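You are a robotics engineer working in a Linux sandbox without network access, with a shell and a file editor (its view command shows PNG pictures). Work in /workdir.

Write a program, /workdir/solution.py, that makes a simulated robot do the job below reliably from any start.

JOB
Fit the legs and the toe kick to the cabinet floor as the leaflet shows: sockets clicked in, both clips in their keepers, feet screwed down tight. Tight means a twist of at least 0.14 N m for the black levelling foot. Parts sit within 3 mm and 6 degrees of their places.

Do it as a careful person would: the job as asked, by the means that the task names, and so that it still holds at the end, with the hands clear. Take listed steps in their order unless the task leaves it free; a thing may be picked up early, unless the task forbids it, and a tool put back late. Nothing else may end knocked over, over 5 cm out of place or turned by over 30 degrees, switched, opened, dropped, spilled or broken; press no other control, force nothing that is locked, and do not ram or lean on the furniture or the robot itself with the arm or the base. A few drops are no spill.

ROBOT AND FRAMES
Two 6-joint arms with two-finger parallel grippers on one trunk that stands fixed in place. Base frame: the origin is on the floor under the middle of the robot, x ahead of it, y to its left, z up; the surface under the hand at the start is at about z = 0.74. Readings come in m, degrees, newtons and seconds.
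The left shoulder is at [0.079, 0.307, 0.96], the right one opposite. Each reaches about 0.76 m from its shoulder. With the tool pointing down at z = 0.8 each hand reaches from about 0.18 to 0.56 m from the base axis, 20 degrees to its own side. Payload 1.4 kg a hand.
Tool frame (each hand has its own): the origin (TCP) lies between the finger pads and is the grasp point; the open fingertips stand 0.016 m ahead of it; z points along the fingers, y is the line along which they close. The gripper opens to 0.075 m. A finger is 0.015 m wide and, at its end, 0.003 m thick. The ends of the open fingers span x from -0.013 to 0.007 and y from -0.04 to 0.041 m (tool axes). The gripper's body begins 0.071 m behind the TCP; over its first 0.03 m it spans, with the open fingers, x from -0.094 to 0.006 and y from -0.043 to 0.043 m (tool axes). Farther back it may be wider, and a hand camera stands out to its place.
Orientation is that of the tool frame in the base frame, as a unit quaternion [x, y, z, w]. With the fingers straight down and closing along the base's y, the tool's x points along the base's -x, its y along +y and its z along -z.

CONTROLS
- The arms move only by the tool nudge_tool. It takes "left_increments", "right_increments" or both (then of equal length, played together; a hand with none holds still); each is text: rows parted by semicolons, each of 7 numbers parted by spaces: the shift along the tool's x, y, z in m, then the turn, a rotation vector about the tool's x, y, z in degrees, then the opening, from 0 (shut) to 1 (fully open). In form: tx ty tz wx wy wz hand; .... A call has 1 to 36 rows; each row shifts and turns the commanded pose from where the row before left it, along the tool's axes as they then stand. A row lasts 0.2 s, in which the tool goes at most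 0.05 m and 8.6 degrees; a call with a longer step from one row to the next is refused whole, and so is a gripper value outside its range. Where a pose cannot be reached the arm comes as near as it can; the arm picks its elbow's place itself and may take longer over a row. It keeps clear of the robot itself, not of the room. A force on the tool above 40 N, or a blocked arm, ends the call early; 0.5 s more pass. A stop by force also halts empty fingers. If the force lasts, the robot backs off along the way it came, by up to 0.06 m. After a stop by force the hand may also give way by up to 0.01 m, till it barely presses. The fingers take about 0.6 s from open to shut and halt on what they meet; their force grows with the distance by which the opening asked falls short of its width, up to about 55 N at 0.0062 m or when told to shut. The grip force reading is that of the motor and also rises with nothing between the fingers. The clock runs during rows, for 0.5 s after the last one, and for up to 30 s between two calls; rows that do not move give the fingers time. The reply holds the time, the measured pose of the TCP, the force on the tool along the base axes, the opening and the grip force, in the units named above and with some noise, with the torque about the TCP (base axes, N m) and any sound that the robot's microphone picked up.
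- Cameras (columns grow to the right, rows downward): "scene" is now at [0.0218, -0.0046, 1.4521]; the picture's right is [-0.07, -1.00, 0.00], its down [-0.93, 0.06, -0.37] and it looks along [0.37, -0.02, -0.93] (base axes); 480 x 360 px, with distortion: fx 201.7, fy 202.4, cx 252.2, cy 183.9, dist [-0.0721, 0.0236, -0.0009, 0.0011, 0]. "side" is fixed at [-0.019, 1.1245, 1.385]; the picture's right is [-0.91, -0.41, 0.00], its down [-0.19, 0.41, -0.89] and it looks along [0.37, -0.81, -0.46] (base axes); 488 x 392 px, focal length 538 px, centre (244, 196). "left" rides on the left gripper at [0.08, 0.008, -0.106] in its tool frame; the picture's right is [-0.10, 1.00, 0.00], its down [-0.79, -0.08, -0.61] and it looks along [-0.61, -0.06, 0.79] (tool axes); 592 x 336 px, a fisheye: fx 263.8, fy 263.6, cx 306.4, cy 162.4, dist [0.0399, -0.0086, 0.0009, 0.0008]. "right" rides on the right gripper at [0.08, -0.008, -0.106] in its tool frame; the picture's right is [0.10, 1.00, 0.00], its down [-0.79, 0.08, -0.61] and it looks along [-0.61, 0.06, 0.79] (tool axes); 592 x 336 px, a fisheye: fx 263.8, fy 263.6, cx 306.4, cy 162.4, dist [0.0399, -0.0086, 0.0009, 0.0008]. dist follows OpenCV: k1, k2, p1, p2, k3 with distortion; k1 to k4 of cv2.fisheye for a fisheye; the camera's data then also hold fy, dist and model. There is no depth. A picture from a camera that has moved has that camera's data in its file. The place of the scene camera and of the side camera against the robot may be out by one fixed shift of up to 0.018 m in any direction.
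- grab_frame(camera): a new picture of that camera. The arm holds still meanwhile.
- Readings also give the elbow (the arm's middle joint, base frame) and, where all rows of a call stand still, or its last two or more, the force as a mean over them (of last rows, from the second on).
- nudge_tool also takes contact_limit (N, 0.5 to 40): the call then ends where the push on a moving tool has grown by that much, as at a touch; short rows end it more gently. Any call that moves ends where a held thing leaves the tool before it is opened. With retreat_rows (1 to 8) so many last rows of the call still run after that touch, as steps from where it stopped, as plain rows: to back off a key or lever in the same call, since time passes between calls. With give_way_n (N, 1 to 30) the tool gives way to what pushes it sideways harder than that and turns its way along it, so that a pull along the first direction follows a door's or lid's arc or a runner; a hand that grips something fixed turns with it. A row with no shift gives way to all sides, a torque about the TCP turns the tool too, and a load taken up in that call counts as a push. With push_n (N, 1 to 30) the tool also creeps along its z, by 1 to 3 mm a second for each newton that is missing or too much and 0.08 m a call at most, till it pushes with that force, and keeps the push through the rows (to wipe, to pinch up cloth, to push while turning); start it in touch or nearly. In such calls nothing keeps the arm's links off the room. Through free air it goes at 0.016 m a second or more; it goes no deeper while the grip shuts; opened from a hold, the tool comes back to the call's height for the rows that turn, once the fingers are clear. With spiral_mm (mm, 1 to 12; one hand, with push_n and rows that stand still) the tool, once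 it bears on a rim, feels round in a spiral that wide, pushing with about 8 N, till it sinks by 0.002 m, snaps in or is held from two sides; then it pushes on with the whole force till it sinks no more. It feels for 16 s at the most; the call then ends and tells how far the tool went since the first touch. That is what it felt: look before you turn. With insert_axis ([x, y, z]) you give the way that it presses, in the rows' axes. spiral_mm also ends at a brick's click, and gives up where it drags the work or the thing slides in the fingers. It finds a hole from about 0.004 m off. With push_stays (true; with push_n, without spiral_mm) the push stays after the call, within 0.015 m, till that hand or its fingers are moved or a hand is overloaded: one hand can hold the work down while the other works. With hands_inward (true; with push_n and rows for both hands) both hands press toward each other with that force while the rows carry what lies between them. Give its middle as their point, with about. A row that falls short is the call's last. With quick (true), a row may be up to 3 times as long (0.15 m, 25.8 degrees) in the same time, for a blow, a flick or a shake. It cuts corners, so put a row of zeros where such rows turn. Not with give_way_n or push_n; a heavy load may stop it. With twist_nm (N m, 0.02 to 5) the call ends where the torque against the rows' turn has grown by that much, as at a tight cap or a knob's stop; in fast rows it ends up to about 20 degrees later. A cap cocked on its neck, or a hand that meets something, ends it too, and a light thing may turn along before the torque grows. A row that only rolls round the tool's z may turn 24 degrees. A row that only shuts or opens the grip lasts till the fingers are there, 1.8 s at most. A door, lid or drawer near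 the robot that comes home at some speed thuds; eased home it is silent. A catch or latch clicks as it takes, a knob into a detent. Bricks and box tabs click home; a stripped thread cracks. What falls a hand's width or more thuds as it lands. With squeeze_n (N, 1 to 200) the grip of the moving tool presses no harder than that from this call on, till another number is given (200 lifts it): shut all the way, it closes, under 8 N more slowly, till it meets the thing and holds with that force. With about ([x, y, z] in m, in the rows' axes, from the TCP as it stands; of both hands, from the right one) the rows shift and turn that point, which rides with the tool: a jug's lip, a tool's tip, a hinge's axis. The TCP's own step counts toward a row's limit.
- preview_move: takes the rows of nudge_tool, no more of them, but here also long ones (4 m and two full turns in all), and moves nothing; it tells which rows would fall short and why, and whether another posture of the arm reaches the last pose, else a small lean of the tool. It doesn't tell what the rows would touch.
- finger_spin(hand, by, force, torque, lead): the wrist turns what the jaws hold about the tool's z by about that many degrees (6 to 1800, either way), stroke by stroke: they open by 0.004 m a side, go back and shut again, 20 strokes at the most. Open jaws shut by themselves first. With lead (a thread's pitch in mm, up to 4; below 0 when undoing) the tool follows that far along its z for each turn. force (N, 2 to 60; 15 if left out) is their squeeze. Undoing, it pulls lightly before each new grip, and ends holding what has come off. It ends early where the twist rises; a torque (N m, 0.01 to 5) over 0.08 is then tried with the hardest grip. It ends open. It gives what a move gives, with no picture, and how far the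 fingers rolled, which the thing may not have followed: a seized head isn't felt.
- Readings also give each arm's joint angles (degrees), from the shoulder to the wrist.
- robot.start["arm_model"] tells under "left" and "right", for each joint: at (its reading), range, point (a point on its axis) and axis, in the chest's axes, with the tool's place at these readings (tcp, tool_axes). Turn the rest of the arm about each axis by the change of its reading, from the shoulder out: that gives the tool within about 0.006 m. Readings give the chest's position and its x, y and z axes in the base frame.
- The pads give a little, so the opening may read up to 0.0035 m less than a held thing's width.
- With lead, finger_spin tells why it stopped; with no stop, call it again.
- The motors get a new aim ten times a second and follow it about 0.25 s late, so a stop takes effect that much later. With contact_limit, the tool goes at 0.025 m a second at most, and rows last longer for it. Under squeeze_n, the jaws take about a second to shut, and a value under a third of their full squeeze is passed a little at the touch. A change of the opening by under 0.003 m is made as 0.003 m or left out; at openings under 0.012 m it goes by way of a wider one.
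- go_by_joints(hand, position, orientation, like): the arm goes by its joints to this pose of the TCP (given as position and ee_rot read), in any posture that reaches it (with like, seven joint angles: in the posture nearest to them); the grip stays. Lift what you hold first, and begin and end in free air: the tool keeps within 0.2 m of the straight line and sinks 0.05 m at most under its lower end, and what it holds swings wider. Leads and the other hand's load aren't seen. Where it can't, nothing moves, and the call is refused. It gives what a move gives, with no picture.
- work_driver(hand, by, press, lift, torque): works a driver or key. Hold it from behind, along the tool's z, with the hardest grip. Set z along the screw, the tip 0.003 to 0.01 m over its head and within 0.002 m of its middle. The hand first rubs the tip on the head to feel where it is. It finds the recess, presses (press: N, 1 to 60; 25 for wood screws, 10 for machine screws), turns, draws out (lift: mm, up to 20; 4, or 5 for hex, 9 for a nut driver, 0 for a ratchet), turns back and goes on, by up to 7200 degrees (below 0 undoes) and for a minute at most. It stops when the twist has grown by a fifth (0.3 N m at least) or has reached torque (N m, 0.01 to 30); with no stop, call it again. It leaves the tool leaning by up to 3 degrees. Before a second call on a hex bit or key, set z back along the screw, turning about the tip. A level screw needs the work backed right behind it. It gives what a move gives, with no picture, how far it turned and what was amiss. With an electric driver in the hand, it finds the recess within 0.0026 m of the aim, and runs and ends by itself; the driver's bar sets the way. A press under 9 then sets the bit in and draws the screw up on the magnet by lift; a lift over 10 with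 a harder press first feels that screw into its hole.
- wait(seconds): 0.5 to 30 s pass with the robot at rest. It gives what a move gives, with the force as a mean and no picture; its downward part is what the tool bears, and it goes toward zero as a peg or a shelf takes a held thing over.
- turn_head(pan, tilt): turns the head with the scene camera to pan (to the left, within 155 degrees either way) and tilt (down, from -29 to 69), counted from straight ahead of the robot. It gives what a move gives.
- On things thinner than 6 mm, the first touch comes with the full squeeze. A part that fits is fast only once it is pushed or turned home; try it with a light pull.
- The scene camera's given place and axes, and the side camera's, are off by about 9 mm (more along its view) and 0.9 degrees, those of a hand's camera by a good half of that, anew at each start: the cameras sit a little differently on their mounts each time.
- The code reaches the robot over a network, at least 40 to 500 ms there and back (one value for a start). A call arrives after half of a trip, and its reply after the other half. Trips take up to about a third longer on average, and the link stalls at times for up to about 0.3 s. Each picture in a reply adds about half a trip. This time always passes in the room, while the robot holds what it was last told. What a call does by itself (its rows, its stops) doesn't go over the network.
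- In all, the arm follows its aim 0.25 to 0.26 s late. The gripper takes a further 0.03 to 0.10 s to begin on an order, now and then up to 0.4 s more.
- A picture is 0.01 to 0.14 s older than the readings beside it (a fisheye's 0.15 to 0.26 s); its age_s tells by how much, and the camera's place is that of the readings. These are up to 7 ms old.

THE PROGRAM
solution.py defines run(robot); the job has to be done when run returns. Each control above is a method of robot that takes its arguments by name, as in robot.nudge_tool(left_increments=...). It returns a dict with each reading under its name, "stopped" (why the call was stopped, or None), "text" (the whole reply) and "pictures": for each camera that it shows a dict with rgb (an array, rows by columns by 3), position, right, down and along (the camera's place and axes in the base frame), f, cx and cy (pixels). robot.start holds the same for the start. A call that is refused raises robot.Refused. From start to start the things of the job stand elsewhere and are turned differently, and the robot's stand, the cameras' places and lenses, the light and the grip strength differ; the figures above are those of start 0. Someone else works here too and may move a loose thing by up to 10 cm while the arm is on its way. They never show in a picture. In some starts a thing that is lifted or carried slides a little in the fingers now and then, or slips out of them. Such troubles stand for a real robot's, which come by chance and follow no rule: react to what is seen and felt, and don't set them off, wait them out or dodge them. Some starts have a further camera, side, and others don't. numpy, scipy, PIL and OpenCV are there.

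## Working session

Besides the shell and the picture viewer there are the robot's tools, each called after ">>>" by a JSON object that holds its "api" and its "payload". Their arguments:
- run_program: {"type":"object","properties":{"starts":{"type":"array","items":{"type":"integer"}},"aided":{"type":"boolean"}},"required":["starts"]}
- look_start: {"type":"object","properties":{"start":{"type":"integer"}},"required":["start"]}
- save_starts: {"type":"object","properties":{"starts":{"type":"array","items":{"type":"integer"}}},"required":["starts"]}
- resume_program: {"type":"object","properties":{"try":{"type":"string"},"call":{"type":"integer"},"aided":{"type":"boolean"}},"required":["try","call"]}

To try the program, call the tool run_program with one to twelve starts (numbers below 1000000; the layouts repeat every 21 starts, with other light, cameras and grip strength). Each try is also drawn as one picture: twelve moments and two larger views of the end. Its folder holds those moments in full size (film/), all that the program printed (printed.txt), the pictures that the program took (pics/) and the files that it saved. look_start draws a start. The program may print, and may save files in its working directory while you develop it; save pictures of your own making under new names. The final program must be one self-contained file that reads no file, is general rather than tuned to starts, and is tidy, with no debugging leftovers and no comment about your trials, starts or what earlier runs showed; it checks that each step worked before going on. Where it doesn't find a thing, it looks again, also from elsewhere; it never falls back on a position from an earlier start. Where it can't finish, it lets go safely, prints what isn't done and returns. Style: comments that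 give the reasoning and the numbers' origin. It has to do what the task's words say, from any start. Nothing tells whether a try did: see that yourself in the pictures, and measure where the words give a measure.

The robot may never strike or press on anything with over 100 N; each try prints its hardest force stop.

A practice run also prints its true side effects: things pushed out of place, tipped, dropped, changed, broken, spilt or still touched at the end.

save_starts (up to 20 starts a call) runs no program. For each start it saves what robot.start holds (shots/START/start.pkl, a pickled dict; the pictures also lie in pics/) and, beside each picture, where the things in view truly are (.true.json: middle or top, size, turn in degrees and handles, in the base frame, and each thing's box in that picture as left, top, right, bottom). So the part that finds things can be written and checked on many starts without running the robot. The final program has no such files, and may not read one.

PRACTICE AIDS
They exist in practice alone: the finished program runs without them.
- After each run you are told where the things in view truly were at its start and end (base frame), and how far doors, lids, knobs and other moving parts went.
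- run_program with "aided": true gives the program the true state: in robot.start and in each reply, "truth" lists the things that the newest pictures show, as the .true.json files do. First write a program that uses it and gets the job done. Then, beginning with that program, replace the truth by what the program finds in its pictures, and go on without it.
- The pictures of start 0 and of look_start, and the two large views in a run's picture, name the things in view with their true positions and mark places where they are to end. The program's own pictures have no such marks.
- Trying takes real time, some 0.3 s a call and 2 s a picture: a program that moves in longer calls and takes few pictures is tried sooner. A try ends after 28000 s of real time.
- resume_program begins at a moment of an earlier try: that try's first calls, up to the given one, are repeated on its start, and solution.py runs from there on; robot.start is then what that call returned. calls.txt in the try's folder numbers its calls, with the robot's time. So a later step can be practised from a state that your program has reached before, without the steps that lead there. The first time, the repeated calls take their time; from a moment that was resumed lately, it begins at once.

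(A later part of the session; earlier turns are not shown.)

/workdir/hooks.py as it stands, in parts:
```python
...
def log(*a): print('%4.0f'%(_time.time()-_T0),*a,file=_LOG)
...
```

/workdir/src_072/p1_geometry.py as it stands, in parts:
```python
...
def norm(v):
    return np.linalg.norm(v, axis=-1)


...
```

```bash
cd /workdir && sed -n 1,360p src/p9_job.py
```

```text
# ---------------------------------------------------------------------------------- handling

class Handler(Planner):
    """Taking, carrying and putting down."""

    def approach(self, plan):
        """Hover, look and plan anew, until a picture from right above bears the plan out.
        If something hides the part from there, a picture from the side has to do."""
        above, proofs = None, []
        for loyalty in (1, 2, 3, 5, 8, 8, 8, 8):
            move = plan()
            self.intent, thing = (move, loyalty), move.thing
            distance, angle = gap(move.arm.pose, move.hover)
            count = len(self.loose(thing.kind))
            if above is None or distance > 0.02 or angle > 20:
                move.arm.travel(move.hover, FULL_OPENING)
                above = self.picture(move.arm.name)
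                self.see_panel(above)
                self.review(above, thing)
            elif thing.seen_in in (above.number, *proofs):
                self.intent = None
                return move
            else:
                above = None
                for view in self.views(thing.middle, 0.12, thing, count=1):
                    self.review(view, thing)
                    proofs.append(view.number)
            if len(self.loose(thing.kind)) < count and thing.kind in self.missing():
                self.last_loss = thing.middle
                raise Trouble(f"a {thing.kind.name} is no longer where it was")
        raise Trouble(f"no good view of a {thing.kind.name}")

    def close_on(self, move):
        """Go down from the hover and shut the fingers. By how much the tool missed its pose."""
        arm, thing, obstacles = move.arm, move.thing, Obstacles(self.heights([move.thing]))
        # As wide as the things around allow; the robot judges its way by the present opening.
        openings = np.minimum(move.width + GAPE * np.array([2.5, 2, 1.5, 1]), FULL_OPENING)
        levels = [min(3, arm.clearance(move.pick[None], opening, obstacles)[0]) for opening in openings]
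        opening = openings[np.argmax(levels)] if max(levels) else move.width + 0.6 * GAPE
        arm.send([], opening, rest=2)
        # The tool rests up to a centimetre off its aim, so it settles before the tips pass the top.
        arm.settle(move.raised(move.top + 0.006), within=0.002, degrees=2, tries=3)
        # Fingers that stop too wide have caught a socket's plate or a holder, and try higher up.
        for height in (0, 0.003):
            arm.settle(move.raised(height), within=0.0015, degrees=1.5, tries=4)
            missed = untwist(inverse(move.pick) @ arm.pose)
            if norm(missed[:3]) > 0.007:
                raise Trouble(f"the fingers do not get down to the {thing.kind.name}")
            stopped = arm.send([], 0, rest=2, squeeze_n=200)["stopped"]
            excess = arm.width - move.width + 0.0015
            if abs(excess) < 0.005 and not stopped:
                return missed
            if excess < 0 or height:
                raise Trouble(f"the fingers closed to {arm.width:.3f} m on the {thing.kind.name}")
            arm.send([], opening, rest=3)

    def grasp(self, move, lift=HOVER):
        arm, thing, missed = move.arm, move.thing, self.close_on(move)
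        arm.load_from = thing.pose
        # The pads centre the part and square it up, but leave it free to turn about their line.
        thing.holder, thing.X = arm, inverse(move.pick @ twist(missed * [1, 0, 1, 0, 1, 0])) @ thing.pose
        arm.load_width, arm.load_as_taken = move.width, thing.X
        thing.cov = spread_in(spread((1.5, 0.7, 1.5), (1.5, 2, 3)), shift(-PAD) @ thing.X)
        if thing.kind is BOARDS:
            # From within its own plane the camera cannot tell the board's height and slope.
            thing.cov = spread_in(spread((0.5, 0.7, 0.5), (0.7, 0.2, 2)), shift(-PAD) @ thing.X)
        arm.follow([shift(h * lift * UP) @ arm.pose for h in (0.2, 0.5, 1)], rest=0)

    def watch(self, thing, view):
        """Measure panel and held part in one picture; the part may have slid in the fingers."""
        panel_seen = self.see_panel(view)
        slacks = [spread(0.2, 0.15), spread((0.2, 1, 0.2), (3, 0.2, 3))] if thing.kind is BOARDS else \
            [spread((0.5, 0.3, 0.5), (0.5, 1, 0.5)), spread((4, 1, 4), (3, 12, 3))]
        if not self.see(view, thing, *(spread_in(slack, shift(-PAD) @ thing.X) for slack in slacks)):
            raise Trouble(f"the {thing.kind.name} is not in the fingers as it should be")
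        return panel_seen

    def holding_at(self, thing, target):
        """The tool's pose, near its present one, that brings its load to a target."""
        tools = target @ thing.kind.alike @ inverse(thing.X)
        return min(tools, key=lambda M: gap(M, thing.holder.pose)[1])

    def let_go(self, thing, holder):
        arm = thing.holder
        arm.send([], arm.load_width + GAPE, rest=3)
        thing.hand_to(holder)
        thing.cov = thing.cov + spread(1.5, 1.5)
        self.withdraw(arm)

    def withdraw(self, arm):
        """Straight up, or as far up as the arm reaches."""
        arm.send([arm.as_read(shift(h * UP) @ arm.pose) for h in (0.01, 0.025, HOVER)], rest=2)

    def lower(self, thing, most):
        """Go down in small steps until the thing is felt to stand."""
        arm, borne = thing.holder, []
        for _ in range(int(most / 0.002)):
            arm.send([shift(-0.002 * UP) @ arm.aim], rest=2)
            borne.append(arm.force[2])
            # The first step only turns the joints' friction round.
            if borne[-1] > min(borne[1:], default=np.inf) + (6 if thing.kind is BOARDS else 4):
                return

    def set_down(self, move):
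        arm, thing, target, height = move.arm, move.thing, move.target, 0.008
        points, floor = thing.kind.points, self.support(target[:3, 3])
        arm.travel(shift(0.025 * UP) @ move.place)
        view = self.picture(arm.name)
        try:
            self.watch(thing, view)
        except Trouble:
            # How it hangs is not known then, so the feeling for the table starts higher up.
            height = 0.025
        else:
            self.review(view)
            if self.heights()[cells(carry(target, points))].max() > floor + 0.004:
                raise Trouble(f"the place for the {thing.kind.name} is no longer free")
        # The hand makes up for the lean that the part has taken, if it can, but not for its heading.
        righted = twist([0, 0, 0, *np.cross((move.place @ thing.X)[:3, 2], target[:3, 2])])
        for turn in (righted, LEVEL):
            hanging = carry(turn @ move.place @ thing.X, points)
            way = carry(target, points).mean(0) - hanging.mean(0)
            pose = shift([*way[:2], floor + height - hanging[:, 2].min()]) @ turn @ move.place
            if joint_room(arm.joints_at(pose)) > 0 and gap(pose, move.place)[1] < 15:
                break
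        arm.settle(pose, thing.tip, 0.003, 2, tries=2)
        self.lower(thing, height + 0.014)
        if carry(thing.pose, points)[:, 2].min() > floor + height + 0.002:
            self.withdraw(arm)
            raise Trouble(f"something is under the {thing.kind.name}")
        self.let_go(thing, None)

    def hook_in(self, drag):
        """A stretched arm comes to rest some 3 mm off at random, so it may need several goes."""
        arm, entry = drag.arm, drag.raised(drag.top + 0.006)
        arm.send([], 0, rest=2, squeeze_n=200)
        for _ in range(3):
            arm.settle(entry, FINGERTIP, 0.0015, 2, tries=8)
            if norm(arm.off(entry, FINGERTIP)[:3]) < 0.0025:
                arm.anchor(arm.pose)
                return arm.work(FINGERTIP, [(pose, 0 * UP) for pose in between(entry, drag.pick, 3)], rest=2)
        raise Trouble(f"the fingers do not get to the {drag.thing.kind.name}")

    def draw_nearer(self, drag):
        arm, thing = drag.arm, drag.thing
        if drag.width:
            self.close_on(drag)
            arm.anchor(arm.pose)
        else:
            self.hook_in(drag)
        # As the joints turn back, their friction makes the hand bear down with some 3 N. That keeps
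        # a hook in a socket, but would overturn the light clip.
        arm.work(FINGERTIP, [(pose, 3 * UP * (thing.kind is CLIPS)) for pose in drag.track], rest=2)
        # Should the part stay where it is, the next try will be another.
        arm.mishaps.append(drag.pick)
        arm.send([], drag.width + GAPE * (drag.width > 0), rest=3)
        self.withdraw(arm)
        # It may have tipped or stayed behind, so it is found anew.
        self.things.remove(thing)
        self.last_loss = thing.middle + drag.way
        for view in self.views(self.last_loss, 0.12, count=1):
            self.review(view)

    def put_aside(self, thing, reserved=()):
        """A closer look may replace a thing by a new entry, so it is known by its place."""
        def plan():
            there = [other for other in self.loose() if norm(other.middle - thing.middle) < 0.04]
            if not there:
                raise Trouble(f"the {thing.kind.name} is not there")
            return self.plan_aside(min(there, key=lambda other: norm(other.middle - thing.middle)), reserved)

        self.carry_out(self.approach(plan))

    def carry_out(self, move):
        if isinstance(move, Drag):
            return self.draw_nearer(move)
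        self.grasp(move)
        if move.final:
            move.arm.travel(shift((move.thing.kind.stroke + 0.025) * UP) @ move.place)
        else:
            self.set_down(move)

    def bring(self, kind, seat):
        """Take a part and carry it over its seat, if need be putting it down on the way."""
        for _ in range(7):
            other = next((thing for thing in self.loose()
                          if thing.kind is not kind and self.lies_on(thing, kind, self.panel @ seat)), None)
            if other:
                self.put_aside(other)
                continue
            self.search(lambda: [kind] * (not self.loose(kind)))
            move = self.approach(lambda: self.plan(kind, self.panel @ seat))
            self.carry_out(move)
            if move.final:
                return move.thing
        raise Trouble(f"the {kind.name} cannot be brought to its seat")

    def endangered(self, thing):
        """Whether a part is out of reach, or will be once others are fitted, and can be fetched now."""
        if thing.kind not in (LEGS, CLIPS, FEET) or self.access(thing, self.heights_when_fitted(thing)).costs.min() \
                < min(self.access(thing).costs.min() + 3, 99):
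            return False
        try:
            return bool(self.plan_aside(thing))
        except Trouble:
            return False

    def gather(self):
        for _ in range(6):
            thing = next(filter(self.endangered, self.loose()), None)
            if thing is None:
                return
            self.put_aside(thing)

    # -- moving the panel

    def draw_panel(self, way):
        """Clear the way, then pull with a hand on each near socket, so that it does not turn."""
        track = [(PANEL_ROOM, pose) for pose in (self.panel, shift(way) @ self.panel)]
        room = np.zeros(MAP_SHAPE, np.float32)
        for shape, pose in track:
            stamp(room, shape, pose)
        for _ in self.things[:]:
            thing = next((t for t in self.loose() if room[cells(carry(t.pose, t.kind.points))].any()), None)
            if thing:
                self.put_aside(thing, track)
        sockets = sorted((t for t in self.things if t.kind is SOCKETS and t.done), key=lambda t: t.middle[0])
        for arm in self.arms.values():
            arm.park()
        for arm in self.arms.values():
            socket = max(sockets[:2], key=lambda t: arm.side * t.middle[1])
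            access = Access([arm], SOCKETS, socket.pose, Obstacles(self.heights([socket])))
            move = cheapest("no hand can pull the panel", [Move([arm], socket, access, access, access.costs + SOCKETS.costs)])
            arm.follow(arm.route(move.hover, FULL_OPENING), FULL_OPENING, rest=2)
            self.see_panel(self.picture(arm.name))
            self.close_on(move)
            arm.anchor(arm.pose)
        holds = {arm: arm.pose for arm in self.arms.values()}
        # It slides at about 10 N; the hands take turns, 6 mm at a time.
        for share in np.linspace(0, 1, 2 + int(norm(way) / 0.006)):
            for arm, hold in holds.items():
                arm.work(PAD, [(shift(share * way) @ hold, 5 * unit(way))], rest=0)
        moved = np.mean([carry(arm.pose, PAD) - carry(hold, PAD) for arm, hold in holds.items()], 0)
        for arm, hold in holds.items():
            arm.work(PAD, [(shift(moved) @ hold, 0 * UP)])
        for arm in holds:
            arm.send([], FULL_OPENING, rest=3)
            self.withdraw(arm)
        self.panel_moved(moved)

    def push_panel(self, way):
        """Push it away with the flat of the shut fingers, on the middle of its near edge."""
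        across = self.panel[:3, 1] * np.sign(self.panel[0, 1])
        edge = self.panel[:3, 3] - 0.124 * unit(way) / (unit(way) @ across) - 0.012 * UP
        poses = hand_pose(edge, np.degrees(np.arctan2(across[1], across[0])) + [90, -90], 0) @ shift(-2 * PAD)
        arm, pose = max(itertools.product(self.arms.values(), poses), key=lambda choice: joint_room(
            choice[0].joints_at(shift(np.outer((0, 1), way)) @ choice[1])).min())
        back = shift(-0.015 * unit(way))
        arm.travel(shift(HOVER * UP) @ back @ pose, FULL_OPENING)
        self.see_panel(self.picture(arm.name))
        arm.send([], 0, rest=2, squeeze_n=200)
        arm.settle(back @ pose, within=0.002, degrees=2, tries=3)
        arm.anchor(back @ pose)
        arm.work(PAD, [(pose, force * unit(way)) for force in (0, 3, 6, 9)]
                 + [(shift(s * way) @ pose, 12 * unit(way)) for s in np.linspace(0, 1, 2 + int(norm(way) / 0.004))])
        moved = carry(arm.pose, 2 * PAD) - carry(pose, 2 * PAD)
        arm.work(PAD, [(shift(moved) @ M @ pose, 0 * UP) for M in (LEVEL, back)])
        self.withdraw(arm)
        self.panel_moved(moved)

    def panel_moved(self, moved):
        self.calibration.panel = shift(moved * [1, 1, 0]) @ self.calibration.panel
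        self.calibration.loosen_panel(6, 2)
        self.inspect_panel()


# ----------------------------------------------------------------------------------- fitting

# Of the foot's thread, from its fall per turn.
PITCH = 0.0025
# N m as read. The joints' friction may make up half of it, which leaves well over 0.14.
TIGHT = 0.45
# The opening in which the fingers pass round the foot's disc.
ROUND_THE_FOOT = 0.064


class Sweep:
    """The longest clockwise turn about a seat's axis that an arm can make with a grasp."""

    STEP = 7.5

    def __init__(self, arm, seat, grasp, obstacles):
        self.arm, self.seat, self.grasp = arm, seat, grasp
        self.tip = inverse(grasp)[:3, 3]
        headings = -np.arange(0, 720, self.STEP)
        tools = self.pose(headings, 0)
        free = np.minimum(*(joint_room(arm.joints_at(self.pose(headings, h))) for h in (0, 0.04))) > 4
        free[free] = arm.clearance(tools[free], ROUND_THE_FOOT, obstacles) >= 2
        runs = [list(run) for ok, run in itertools.groupby(range(len(free)), free.__getitem__) if ok]
        self.headings = headings[max(runs, key=len, default=[0])]
        # Strokes for the thread's 3.6 turns, and a leaning tool is less exact.
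        self.cost = 1300 / (np.ptp(self.headings) + 1) + ((180 - tilt(grasp)) / 25) ** 2 + 2 * arm.parked

    def pose(self, heading, height):
        return shift(height * UP) @ self.arm.scene.panel @ self.seat @ rot(2, heading) @ self.grasp

    def way(self, start, end):
        return np.linspace(start, end, 2 + int(abs(end - start) / self.STEP))

    def reached(self):
        """The heading at which the tool is now."""
        middle = self.headings.mean()
        return middle + np.degrees(untwist(self.arm.pose @ inverse(self.pose(middle, 0)))[5])


class Fitter(Handler):
    """The leaflet's steps. A seat is a pose in the panel's frame."""

    def line_up(self, thing, target, height, within, degrees=1.0):
        """Bring a held part to a height over a target in the panel's frame."""
        arm = thing.holder
        if not self.watch(thing, self.picture(arm.name)):
            raise Trouble("the panel is not where it was")
        goal = self.holding_at(thing, self.panel @ target)
        slid = norm(carry(thing.X, thing.kind.shape.middle) - carry(arm.load_as_taken, thing.kind.shape.middle))
        if joint_room(arm.joints_at(goal)) < -1.5 or slid > 0.012 or tilt(inverse(arm.load_as_taken) @ thing.X) > 15:
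            raise Trouble(f"as the {thing.kind.name} sits in the fingers, it cannot be fitted")
        arm.settle(shift(height * UP) @ goal, thing.tip, within, degrees, tries=5)
        arm.anchor(shift(height * UP) @ goal)
        return goal

    def enter(self, thing, seat, stirs, depth=0.009):
        """Get a part's tip into the mouth of its seat, and to some depth."""
        arm, stroke = thing.holder, thing.kind.stroke
        self.line_up(thing, seat, stroke + 0.007, 0.002)
        # A camera measures worst along its view, so later tries go a little short and long.
        sight = unit(carry(inverse(self.panel @ seat) @ arm.pose, CAMERA_PLACE) * [1, 1, 0])
        for offset, stir in zip(mm(0, 0, 1.5, -1.5, -1.5, 1.5, -2.5, 2.5), itertools.cycle(stirs)):
            goal = self.line_up(thing, seat @ shift(offset * sight), stroke + 0.0025, 0.0008)

            def at(depth):
                return shift((stroke - depth) * UP) @ goal

            # The tip rests on the rim and is pushed sideways all round, under a load that eases
            # and grows again: at some moment it slides, and drops in. Stir is that push in N.
            k = np.arange(28 * (stir > 0))
            down, side = np.interp(k, (0, 17, 27), (7, 2, 7)), np.interp(k, (0, 6, 21, 27), (0.4, 1, 0.9, 0.3)) * stir
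            circling = [(at(0), (s * np.cos(a), s * np.sin(a), -f)) for a, s, f in zip(np.radians(60) * k, side, down)]
            arm.work(thing.tip, [(at(0), 0 * UP), (at(0.0015), 0 * UP)] + circling
                     + [(at(depth * share), -3 * UP) for share in (1 / 3, 2 / 3, 1)])
            if arm.height_over(at(depth), thing.tip) < min(0.0045, depth / 2):
                return goal
            arm.work(thing.tip, [(at(-h), 0 * UP) for h in (0, 0.003, 0.006)])
        raise Trouble(f"the {thing.kind.name} does not find its seat")

    def push_home(self, thing, goal, force):
        """Press ever harder until a snap is heard or the force is reached, then ease off."""
        arm, depth = thing.holder, thing.kind.stroke - 0.009
```

```bash
cd /workdir && sed -n 361,700p src/p9_job.py
```

```text
        moves = [(shift(h * UP) @ goal, -3 * UP) for h in np.linspace(depth, 0, 2 + int(depth / 0.006))]
        reached = 3
        for asked in range(min(force, 18), 55, 6):
            reply = arm.work(thing.tip, moves + [(goal, -f * UP) for f in np.arange(reached, asked + 1, 3)])
            moves, reached = [], asked
            if self.snapped or reply["short"] or arm.force[2] > force:
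                break
        arm.work(thing.tip, [(goal, -f * UP) for f in np.linspace(reached, 2, 5)])

    def fit_socket(self, seat):
        socket = self.bring(SOCKETS, seat)
        self.snapped = False
        self.push_home(socket, self.enter(socket, seat, (0, 3.5)), 33)
        if not self.snapped:
            raise Trouble("the socket does not click in")
        self.let_go(socket, self.calibration)

    def fit_leg(self, seat):
        leg = self.bring(LEGS, seat)
        self.snapped = False
        self.push_home(leg, self.enter(leg, seat, (0,)), 9)
        self.let_go(leg, self.calibration)

    def fit_board(self, seat):
        """Nothing guides the board, so it is put down by sight, measured, and set again until
        its keepers stand under the tongues' places; these have 1.5 mm of play."""
        for _ in range(6):
            board = self.in_seat(BOARDS, seat) or self.place_board(seat)
            self.measure_board(board)
            # Along the board a clip can make up for more by turning, and a fitted one proves it right.
            limits = [[0.0027, 0.003] if self.in_seat(CLIPS, X) else [0.0018, 0.0015] for X in self.seats(CLIPS)]
            if (self.keeper_errors(board, seat) < limits).all():
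                return
            board.hand_to(None)
        raise Trouble("the toe kick does not come to stand in its place")

    def keeper_errors(self, board, seat):
        """How far each keeper is from its place, along the board and across it."""
        return np.abs(carry(inverse(self.panel) @ board.pose, KEEPERS) - carry(seat, KEEPERS))[:, :2]

    def place_board(self, seat):
        near = any(gap(t.pose, self.panel @ seat)[0] < 0.02 and gap(t.pose, self.panel @ seat)[1] < 6
                   for t in self.loose(BOARDS))
        if near:
            # Lifted only a little, it may even have a clip in a keeper.
            move = self.approach(lambda: self.plan(BOARDS, self.panel @ seat))
            self.grasp(move, 0.008)
        board = move.thing if near else self.bring(BOARDS, seat)
        for clip in self.things:
            clip.done &= clip.kind is not CLIPS
        self.line_up(board, seat, 0.005 if near else 0.008, 0.002)
        arm, goal = board.holder, shift(0.004 * UP) @ self.line_up(board, seat, 0.004, 0.0012, 0.5)
        # Pressing it down would bend the wrist and push the board along by millimetres. So it is
        # lined up just above the panel, and slides the last bit as the fingers ease.
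        for _ in range(30):
            heights = carry(inverse(self.panel) @ board.pose, KEEPERS)[:, 2]
            if (self.keeper_errors(board, seat) < (0.0008, 0.0006)).all() and np.abs(heights - 0.004).max() < 0.002:
                break
            arm.come_again(0.4 * arm.off(goal, board.tip), board.tip)
        self.let_go(board, self.calibration)
        return board

    def fit_clip(self, seat):
        """Slide the ring down its leg. If the tongue lands on the keeper's rim, turn it a little,
        or push the ring across its play on the leg."""
        board, clip = self.in_seat(BOARDS, self.seats(BOARDS)[0]), self.bring(CLIPS, seat)
        x, y, _ = min(carry(inverse(seat) @ board.X, KEEPERS), key=norm)
        arm, goal = clip.holder, self.enter(clip, seat @ rot(2, np.clip(np.degrees(x / -y), -2, 2)), (2.5,))
        across = y - carry(inverse(seat) @ self.seats(BOARDS)[0], KEEPERS)[0, 1]
        push = np.copysign(0.0025, across)
        # Only a board that has stayed in its place has the tongue in its keeper.
        board.done = False
        arm.work(clip.tip, [(shift(h * UP) @ goal, -UP) for h in (0.045, 0.035, 0.025, 0.017)], rest=0)
        for turn, aside in ((0, np.clip(2 * across, -0.002, 0.002)), (2, push), (-2, push), (0, -push), (4, 0), (-4, 0)):
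            tried = goal @ clip.X @ shift([0, aside, 0]) @ rot(2, turn) @ inverse(clip.X)
            arm.work(clip.tip, [(shift(h * UP) @ tried, -f * UP)
                                for h, f in ((0.015, 0), (0.011, 1), (0.008, 1), (0.005, 1), (0.002, 2), (0, 3))], rest=2)
            if arm.height_over(goal, clip.tip) < 0.0042:
                return self.let_go(clip, self.calibration)
            arm.work(clip.tip, [(shift(h * UP) @ tried, 0 * UP) for h in (0.01, 0.016)])
        raise Trouble("the clip's tongue does not go into its keeper")

    def fit_foot(self, seat):
        """Stand the stud in the leg, where it sinks 5 mm before it meets the thread."""
        foot = self.bring(FEET, seat)
        self.enter(foot, seat, (2.5,), 0.005)
        foot.holder.send([shift(0.001 * UP) @ foot.holder.aim])
        self.let_go(foot, self.calibration)
        foot.X = seat @ shift((FEET.stroke - 0.005) * UP)

    # -- screwing

    def screw_down(self, foot, seat):
        """Turn the foot down stroke by stroke, with the arm and grasp that sweep farthest."""
        obstacles = Obstacles(self.heights([foot]))
        sweep = min((Sweep(arm, seat, grasp, obstacles) for arm in self.arms.values()
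                     for grasp in FEET.grasps[(tilt(FEET.grasps) > 125) & (FEET.costs == 0)]), key=lambda sweep: sweep.cost)
        arm, first, height = sweep.arm, sweep.headings[0], (foot.X - seat)[2, 3]
        if len(sweep.headings) < 3:
            raise Trouble("no hand can turn the foot")
        arm.travel(sweep.pose(first, 0.04), FULL_OPENING)
        view = self.picture(arm.name)
        if not self.measure(foot, view) or norm((foot.X - seat)[:2, 3]) > 0.006:
            self.check(foot, seat @ shift(height * UP), 0.006, 12)
        arm.settle(sweep.pose(first, height + 0.018), sweep.tip, 0.002, 2, tries=2)
        unseen = 360
        for _ in range(int(2400 / np.ptp(sweep.headings))):
            arm.settle(sweep.pose(first, height), sweep.tip, tries=3)
            if unseen > 180:
                # A look now and then tells whether the thread draws the foot down as it should.
                height, unseen = self.foot_height(foot, sweep, height), 0
                arm.settle(sweep.pose(first, height), sweep.tip, tries=2)
            arm.anchor(sweep.pose(first, height))
            tight, now, height = self.stroke(sweep, height)
            if tight:
                height = self.foot_height(foot, sweep, height)
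                self.withdraw(arm)
                if height > 0.0025:
                    raise Trouble("the foot jams before it is down")
                return
            arm.work(sweep.tip, [(sweep.pose(p, height), 0 * UP) for p in sweep.way(now, first)])
            unseen += first - now
        raise Trouble("the foot does not come tight")

    def foot_height(self, foot, sweep, expected):
        """How far the foot stands above its seat, seen from between the open fingers."""
        foot.X, foot.cov = sweep.seat @ shift(expected * UP), spread((1.5, 1.5, 0.5), (0.5, 0.5, 0))
        self.measure(foot, self.picture(sweep.arm.name))
        return max(0, (foot.X - sweep.seat)[2, 3])

    def stroke(self, sweep, height):
        """Grip, turn and open. Whether the foot came tight, and the heading and height reached."""
        arm, first, now = sweep.arm, sweep.headings[0], sweep.headings[0]

        def sunk(heading):
            return max(0, height - (first - heading) / 360 * PITCH)

        def turn(headings, push, **options):
            return arm.work(sweep.tip, [(sweep.pose(p, sunk(p)), -push * UP) for p in headings], **options)

        def tighten():
            """Against the thread's end each further degree adds about 0.1 N m."""
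            for more in np.arange(1.5, 14, 1.5):
                turn([now - more], 1, rest=2, squeeze_n=28)
                if arm.torque[2] > TIGHT and arm.send([], rest=3) and arm.torque[2] > TIGHT:
                    return True
            return False

        # The thread ends abruptly. The pads, squeezing 14 N, slip at about 0.5 N m and so spare
        # it; the stop on twist, which friction can also set off, keeps the slipping short.
        # That stop needs the turn in pieces, as it takes its direction from the whole call.
        arm.send([], 0, rest=2, squeeze_n=14)
        tight, limits, last = False, [0.07, 0.14, 0.25], sweep.headings[-1]
        while limits and now > last and not tight and abs(arm.width - FEET.widths[0]) < 0.005:
            start, now = now, max(now - (120 if sunk(now) > 0.003 else 45), last)
            if turn(sweep.way(start, now), 2, twist_nm=limits[0])["short"] or arm.torque[2] > 0.2:
                now, limits = sweep.reached(), limits[1:]
                tight = tighten()
                now = sweep.reached()
                if not tight:
                    arm.send([], rest=1, squeeze_n=14)
        # The fingers open while they still twist, so that nothing turns the foot back.
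        arm.send([], ROUND_THE_FOOT, rest=3)
        return tight, now, sunk(now)

    # -- checking

    def in_seat(self, kind, seat):
        return next((thing for thing in self.things if thing.kind is kind and thing.holder is self.calibration
                     and norm((thing.X - seat)[:2, 3]) < 0.04), None)

    def measure(self, thing, view):
        """Measure a fitted part against the panel."""
        return self.see_panel(view) and self.see(view, thing, spread(1, 1), spread(4, 6), least=0.45)

    def check(self, thing, seat, within, degrees):
        """See that a part is in its place; if it is not, it counts as loose again."""
        def pictures():
            # The hand that has just let go sees it from above, unless the board is in the way.
            for arm in self.arms.values():
                if norm(arm.pose[:3, 3] - thing.middle) < 0.1 and thing.kind is not CLIPS:
                    yield self.picture(arm.name)
            yield from self.views(thing.middle, 0.09, thing)

        seen = 0
        for view in pictures():
            if self.measure(thing, view):
                X = min(inverse(seat) @ thing.X @ thing.kind.alike, key=lambda X: gap(X, LEVEL)[1])
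                angle = tilt(X) if thing.kind in (LEGS, FEET) else gap(X, LEVEL)[1]
                # A distance from the camera is less sure than a direction; least so that of a clip,
                # whose tongue is hidden, and which was felt to go down.
                middle = thing.kind.shape.middle
                off, sight = carry(X, middle) - middle, unit(carry(inverse(self.panel @ seat), view.pose[:3, 3]) - middle)
                off -= (0.72 if thing.kind is CLIPS else 0.4) * (off @ sight) * sight
                if norm(off) < within and angle < degrees:
                    return
                seen += 1
        thing.hand_to(None)
        if not seen:
            self.things.remove(thing)
        raise Trouble(f"the {thing.kind.name} is not in its place")

    def measure_board(self, board):
        """Look across both ends of the board; only they and the keepers show a slide along it."""
        slides = shift(grid((-15, 15), (0, 0), (0, 0), 1.5))
        board.cov = board.cov + spread((4, 1, 0), (0, 0, 0.3))
        for end in carry(self.panel, mm((-150, -85, 30), (150, -85, 30))):
            if not any(self.see_standing(view, board, slides)
                       for view in self.views(end, 0.1, count=2, facing=self.panel[:3, 1])):
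                self.things.remove(board)
                raise Trouble("the toe kick is not where it was put")


# --------------------------------------------------------------------------------------- job

class Job(Fitter):
    def open_steps(self):
        """The seats whose part is not yet fitted and checked, in the leaflet's order. Far seats
        come first, as the hand has to lean over the near ones to reach them."""
        return [(kind, seat) for kind in LEAFLET_ORDER
                for seat in sorted(self.seats(kind), key=lambda X: -(self.panel @ X)[0, 3])
                if not getattr(self.in_seat(kind, seat), "done", False)]

    def prepare(self):
        self.inspect()
        self.search(self.missing)
        self.gather()

    def make_reachable(self):
        """Fingers can only hold the toe kick upright, and so they reach less far than for the rest."""
        for _ in range(3):
            way = self.panel_way()
            if way is None:
                return
            self.draw_panel(way)

    def restore_panel(self):
        """Put the panel back; it stops 15 mm short, as the leaflet may stand right behind."""
        for _ in range(3):
            way = (self.panel_start - self.panel)[:3, 3] * [1, 1, 0]
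            if way[0] < 0.035:
                return
            self.push_panel(way - 0.015 * unit(way))
        raise Trouble("the panel does not go back to its place")

    def step(self, kind, seat):
        # The panel lies loose and creeps a little under each push.
        self.calibration.loosen_panel(0.5, 0.1)
        if kind is LEGS and not any(thing.kind is LEGS and thing.done for thing in self.things):
            self.make_reachable()
        if kind is BOARDS or self.in_seat(kind, seat) is None:
            {SOCKETS: self.fit_socket, LEGS: self.fit_leg, BOARDS: self.fit_board,
             CLIPS: self.fit_clip, FEET: self.fit_foot}[kind](seat)
        thing = self.in_seat(kind, seat)
        if kind is FEET:
            self.screw_down(thing, seat)
        elif kind is not BOARDS:
            # The job allows 3 mm and 6 degrees. A socket that has clicked can be nowhere else.
            self.check(thing, seat, *((0.005, 8) if kind is SOCKETS else (0.003, 5.5)))
        if kind not in (BOARDS, CLIPS):
            thing.X = seat
        thing.done = True

    def recover(self):
        """Open empty hands before they move, put down what is held, and take stock."""
        for arm in self.arms.values():
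            if arm.load is None and not arm.opening:
                arm.send([], max(arm.width + GAPE, 0.04), rest=3)
        for arm in self.arms.values():
            # Only a panel that has moved is worth taking a part past the table's edge, out of
            # the head's view. With the long board a hand cannot get there at all.
            if arm.load and arm.load.kind is not BOARDS and self.see_panel(self.picture(arm.name)) is False:
                self.look_round()
            if arm.load:
                self.set_down(self.plan_aside(arm.load))
        self.look_round()

    def attempt(self, action, *arguments):
        """Whether an action goes through. Whatever stops it, the hands must stay in control."""
        try:
            action(*arguments)
            return True
        except Exception as trouble:
            self.note(trouble)
            return False

    def note(self, trouble):
        print(f"Setback: {trouble}.")
        self.intent = None
        for arm in self.arms.values():
            if not arm.parked:
                arm.mishaps.append(arm.pose)

    def work(self):
        """Go on with the first open step; after a mishap take stock and try again."""
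        self.panel_start = self.panel
        setbacks, fewest, in_order = 0, np.inf, self.attempt(self.prepare)
        while self.open_steps() and setbacks < 10:
            setbacks += 1
            if len(self.open_steps()) < fewest:
                setbacks, fewest = 0, len(self.open_steps())
                for arm in self.arms.values():
                    arm.mishaps.clear()
            in_order = (in_order or self.attempt(self.recover)) and self.attempt(self.step, *self.open_steps()[0])
        if not self.open_steps() and not any(self.attempt(self.restore_panel) for _ in range(2)):
            print("Not done: the panel lies nearer to the robot than it did.")

    def clear_away(self, arm):
        """What is still held is stood on whatever lies under it, never dropped."""
        if arm.load:
            self.lower(arm.load, 0.3)
            self.let_go(arm.load, None)
        elif not arm.parked:
            arm.send([], max(arm.width, arm.opening, 0.064), rest=3)
            arm.send([shift(0.03 * UP) @ arm.read_pose])
        arm.park()

    def finish(self):
        if any(arm.load for arm in self.arms.values()):
            self.attempt(self.recover)
        for arm in self.arms.values():
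            if not any(self.attempt(self.clear_away, arm) for _ in range(3)):
                print(f"Not done: the {arm.name} hand is not back at the robot's side.")
        for kind, seat in self.open_steps():
            print(f"Not done: the {kind.name} at {np.round(seat[:2, 3], 3)} m from the panel's middle.")


def run(robot):
    job = Job(robot)
    # What the head does not make out straight ahead, it may when turned.
    if not any(job.attempt(job.begin, pan) for pan in (0, 15, -15)):
        print("Not done: anything, as the table could not be made out.")
        return
    job.work()
    job.finish()
```

```bash
cd /workdir && grep -n "View(" src/*.py && cat > t85.py <<'E'
# how much the mat's chroma wanders within a run, by camera; tracking rule against the old one
import glob,os,cv2,numpy as np,sys
np.set_printoptions(precision=3,suppress=True,linewidth=200)
def tones(f):
    rgb=cv2.imread(f)[:,:,::-1].astype(np.float32)
    logs=np.log(cv2.GaussianBlur(rgb,(0,0),0.6)+8); t=np.stack([logs.mean(-1),logs[...,0]-logs[...,1],logs[...,2]-logs[...,1]],-1)
    t[...,1:]=cv2.GaussianBlur(t[...,1:],(0,0),0.7); return t[::3,::3].reshape(-1,3)
def old(t):
    g=(t[:,1]+t[:,2]<-0.14)&(abs(t[:,1]-t[:,2])<0.22); return np.median(t[g],0),g.mean()
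def first(t):
    t=t[t[:,0]>3.2]
    H=np.histogram2d(t[:,1],t[:,2],100,[[-0.5,0.5]]*2)[0]; H=cv2.GaussianBlur(H,(0,0),2)
    s=H*np.roll(H,(-11,-13),(0,1)); return np.array(np.unravel_index(s.argmax(),s.shape))/100-0.495
for run in sys.argv[1:]:
  for cam in('scene','left','right'):
    fs=sorted(glob.glob(f'runs/{run}/pics/*_{cam}.png')); c=None; N=[];O=[];sh=[]
    for f in fs:
        t=tones(f)
        if c is None: c=first(t)
        g=(np.linalg.norm(t[:,1:]-c,axis=1)<0.07)&(t[:,0]>3.2)
        if g.mean()>0.06: m=np.median(t[g],0); c=m[1:]
        o=old(t); 
        if o[1]>0.06: oo=o[0]
        N.append(m);O.append(oo);sh.append((g.mean(),o[1]))
    N,O,sh=map(np.array,(N,O,sh))
    if len(N): print(run,cam,len(N),'new',N.mean(0),N.std(0),'old',O.mean(0),O.std(0),'maxdiff',np.abs(N-O).max(0),'low share',(sh<0.06).sum(0))
E
python3 t85.py 072_start216 072_start215 072_start209 072_start210 070_start201 070_start204
```

```text
src/p5_world.py:226:        view = View(self.robot.grab_frame(camera=name)["pictures"][name], self.mats.get(name))Traceback (most recent call last):
  File "/workdir/t85.py", line 24, in <module>
    N.append(m);O.append(oo);sh.append((g.mean(),o[1]))
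                         ^^
NameError: name 'oo' is not defined. Did you mean: 'os'?
```

```bash
cd /workdir && sed -i 's/c=None; N=\[\]/c=None; oo=np.zeros(3); N=[]/' t85.py && python3 t85.py 072_start216 072_start215 072_start209 072_start210 070_start201 070_start204; sed -n 205,245p src/p5_world.py
```

```text
072_start216 scene 8 new [ 4.288 -0.247 -0.011] [0.002 0.    0.   ] old [0. 0. 0.] [0. 0. 0.] maxdiff [4.292 0.247 0.011] low share [0 8]
072_start216 left 40 new [ 4.35  -0.222 -0.048] [0.142 0.003 0.003] old [ 4.345 -0.22  -0.048] [0.147 0.004 0.004] maxdiff [0.033 0.003 0.002] low share [0 0]
072_start216 right 61 new [ 4.284 -0.275 -0.003] [0.088 0.002 0.001] old [ 4.551  0.001 -0.157] [0.149 0.015 0.006] maxdiff [0.66  0.292 0.167] low share [ 0 25]
072_start215 scene 11 new [ 4.334 -0.116 -0.103] [0.031 0.002 0.001] old [ 4.329 -0.115 -0.104] [0.031 0.002 0.001] maxdiff [0.008 0.001 0.001] low share [0 0]
072_start215 left 80 new [ 4.304 -0.164 -0.085] [0.12  0.002 0.003] old [ 4.302 -0.164 -0.085] [0.12  0.003 0.003] maxdiff [0.007 0.002 0.001] low share [1 1]
072_start215 right 81 new [ 4.262 -0.21  -0.057] [0.119 0.003 0.002] old [ 4.251 -0.208 -0.058] [0.124 0.004 0.002] maxdiff [0.062 0.009 0.006] low share [0 0]
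072_start209 scene 2 new [ 4.443 -0.208 -0.043] [0.029 0.001 0.   ] old [ 4.438 -0.208 -0.044] [0.029 0.001 0.   ] maxdiff [0.005 0.001 0.   ] low share [0 0]
072_start209 left 69 new [ 4.34  -0.17  -0.082] [0.106 0.004 0.003] old [ 4.337 -0.17  -0.082] [0.106 0.004 0.003] maxdiff [0.013 0.002 0.001] low share [0 0]
072_start209 right 79 new [ 4.411 -0.228 -0.04 ] [0.11  0.004 0.003] old [ 4.407 -0.227 -0.04 ] [0.111 0.004 0.003] maxdiff [0.037 0.003 0.002] low share [0 0]
072_start210 scene 3 new [ 4.437 -0.06  -0.176] [0.007 0.001 0.   ] old [ 4.437 -0.06  -0.176] [0.007 0.001 0.   ] maxdiff [0. 0. 0.] low share [0 0]
072_start210 left 67 new [ 4.37  -0.067 -0.151] [0.106 0.004 0.003] old [ 4.369 -0.067 -0.151] [0.106 0.004 0.004] maxdiff [0.003 0.    0.001] low share [0 0]
072_start210 right 79 new [ 4.407 -0.072 -0.176] [0.098 0.003 0.002] old [ 4.405 -0.072 -0.175] [0.098 0.003 0.002] maxdiff [0.014 0.001 0.001] low share [0 0]
070_start201 scene 2 new [ 4.351 -0.036 -0.175] [0.012 0.001 0.   ] old [ 4.352 -0.037 -0.175] [0.01  0.001 0.   ] maxdiff [0.003 0.001 0.   ] low share [0 0]
070_start201 left 50 new [ 4.25  -0.112 -0.133] [0.08  0.003 0.002] old [ 4.246 -0.111 -0.133] [0.081 0.003 0.003] maxdiff [0.021 0.001 0.001] low share [0 0]
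070_start201 right 67 new [ 4.23  -0.112 -0.145] [0.121 0.004 0.003] old [ 4.224 -0.111 -0.145] [0.123 0.004 0.003] maxdiff [0.056 0.004 0.003] low share [0 0]
070_start204 scene 2 new [ 4.905 -0.137 -0.068] [0.018 0.    0.   ] old [ 4.905 -0.137 -0.069] [0.017 0.    0.   ] maxdiff [0.001 0.    0.001] low share [0 0]
070_start204 left 75 new [ 4.436 -0.145 -0.066] [0.122 0.003 0.004] old [ 4.435 -0.145 -0.067] [0.122 0.003 0.004] maxdiff [0.008 0.001 0.001] low share [0 0]
070_start204 right 65 new [ 4.441 -0.116 -0.085] [0.086 0.005 0.002] old [ 4.435 -0.116 -0.086] [0.091 0.005 0.003] maxdiff [0.182 0.008 0.015] low share [0 0]
        stamp(heights, PANEL, self.panel)
        for thing in self.things:
            if thing not in without and thing.holder in (None, self.calibration):
                stamp(heights, thing.kind.shape, thing.pose)
        return heights

    def support(self, point):
        """Height of the level on which a thing at this point would rest."""
        x, y, _ = np.abs(carry(inverse(self.panel), point))
        return self.panel[2, 3] if x < 0.19 and y < 0.12 else TABLE

    def sunk(self, kind, pose):
        """How far a part at this pose would reach into what it stands on."""
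        points = carry(pose, kind.points)
        return max(0, min(map(self.support, points[::8])) - points[:, 2].min())

    def picture(self, name):
        arm = self.arms.get(name)
        if arm:
            # A picture is up to 0.26 s old, and a stretched arm is slow to come to rest.
            arm.call("wait", seconds=0.5 if arm.joints[2] > 45 else 2)
        view = View(self.robot.grab_frame(camera=name)["pictures"][name], self.mats.get(name))
        view.name, view.number, self.mats[name] = name, next(self.numbers), view.mat
        if arm:
            view.joints, view.tool, view.width = arm.joints, arm.read_pose, arm.width
            view.given = arm.read_pose @ arm.mount
            self.calibration.moved(name, arm.joints)
        view.pose = self.calibration.camera(view)
        return view

    def standing(self, without=()):
        """All that is known, with its pose."""
        posed = [(PLATFORM, LEVEL)] + [(t.kind.shape, t.pose) for t in self.things if t not in without]
        if self.calibration.panel is not None and PANEL not in without:
            posed.append((PANEL, self.panel))
        return posed

    def bodies(self, view, without=()):
        """All that is known to stand in a picture, posed in its camera's frame."""
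        posed = [(shape, inverse(view.pose) @ X) for shape, X in self.standing(without)]
        if view.name in SIDES:
```

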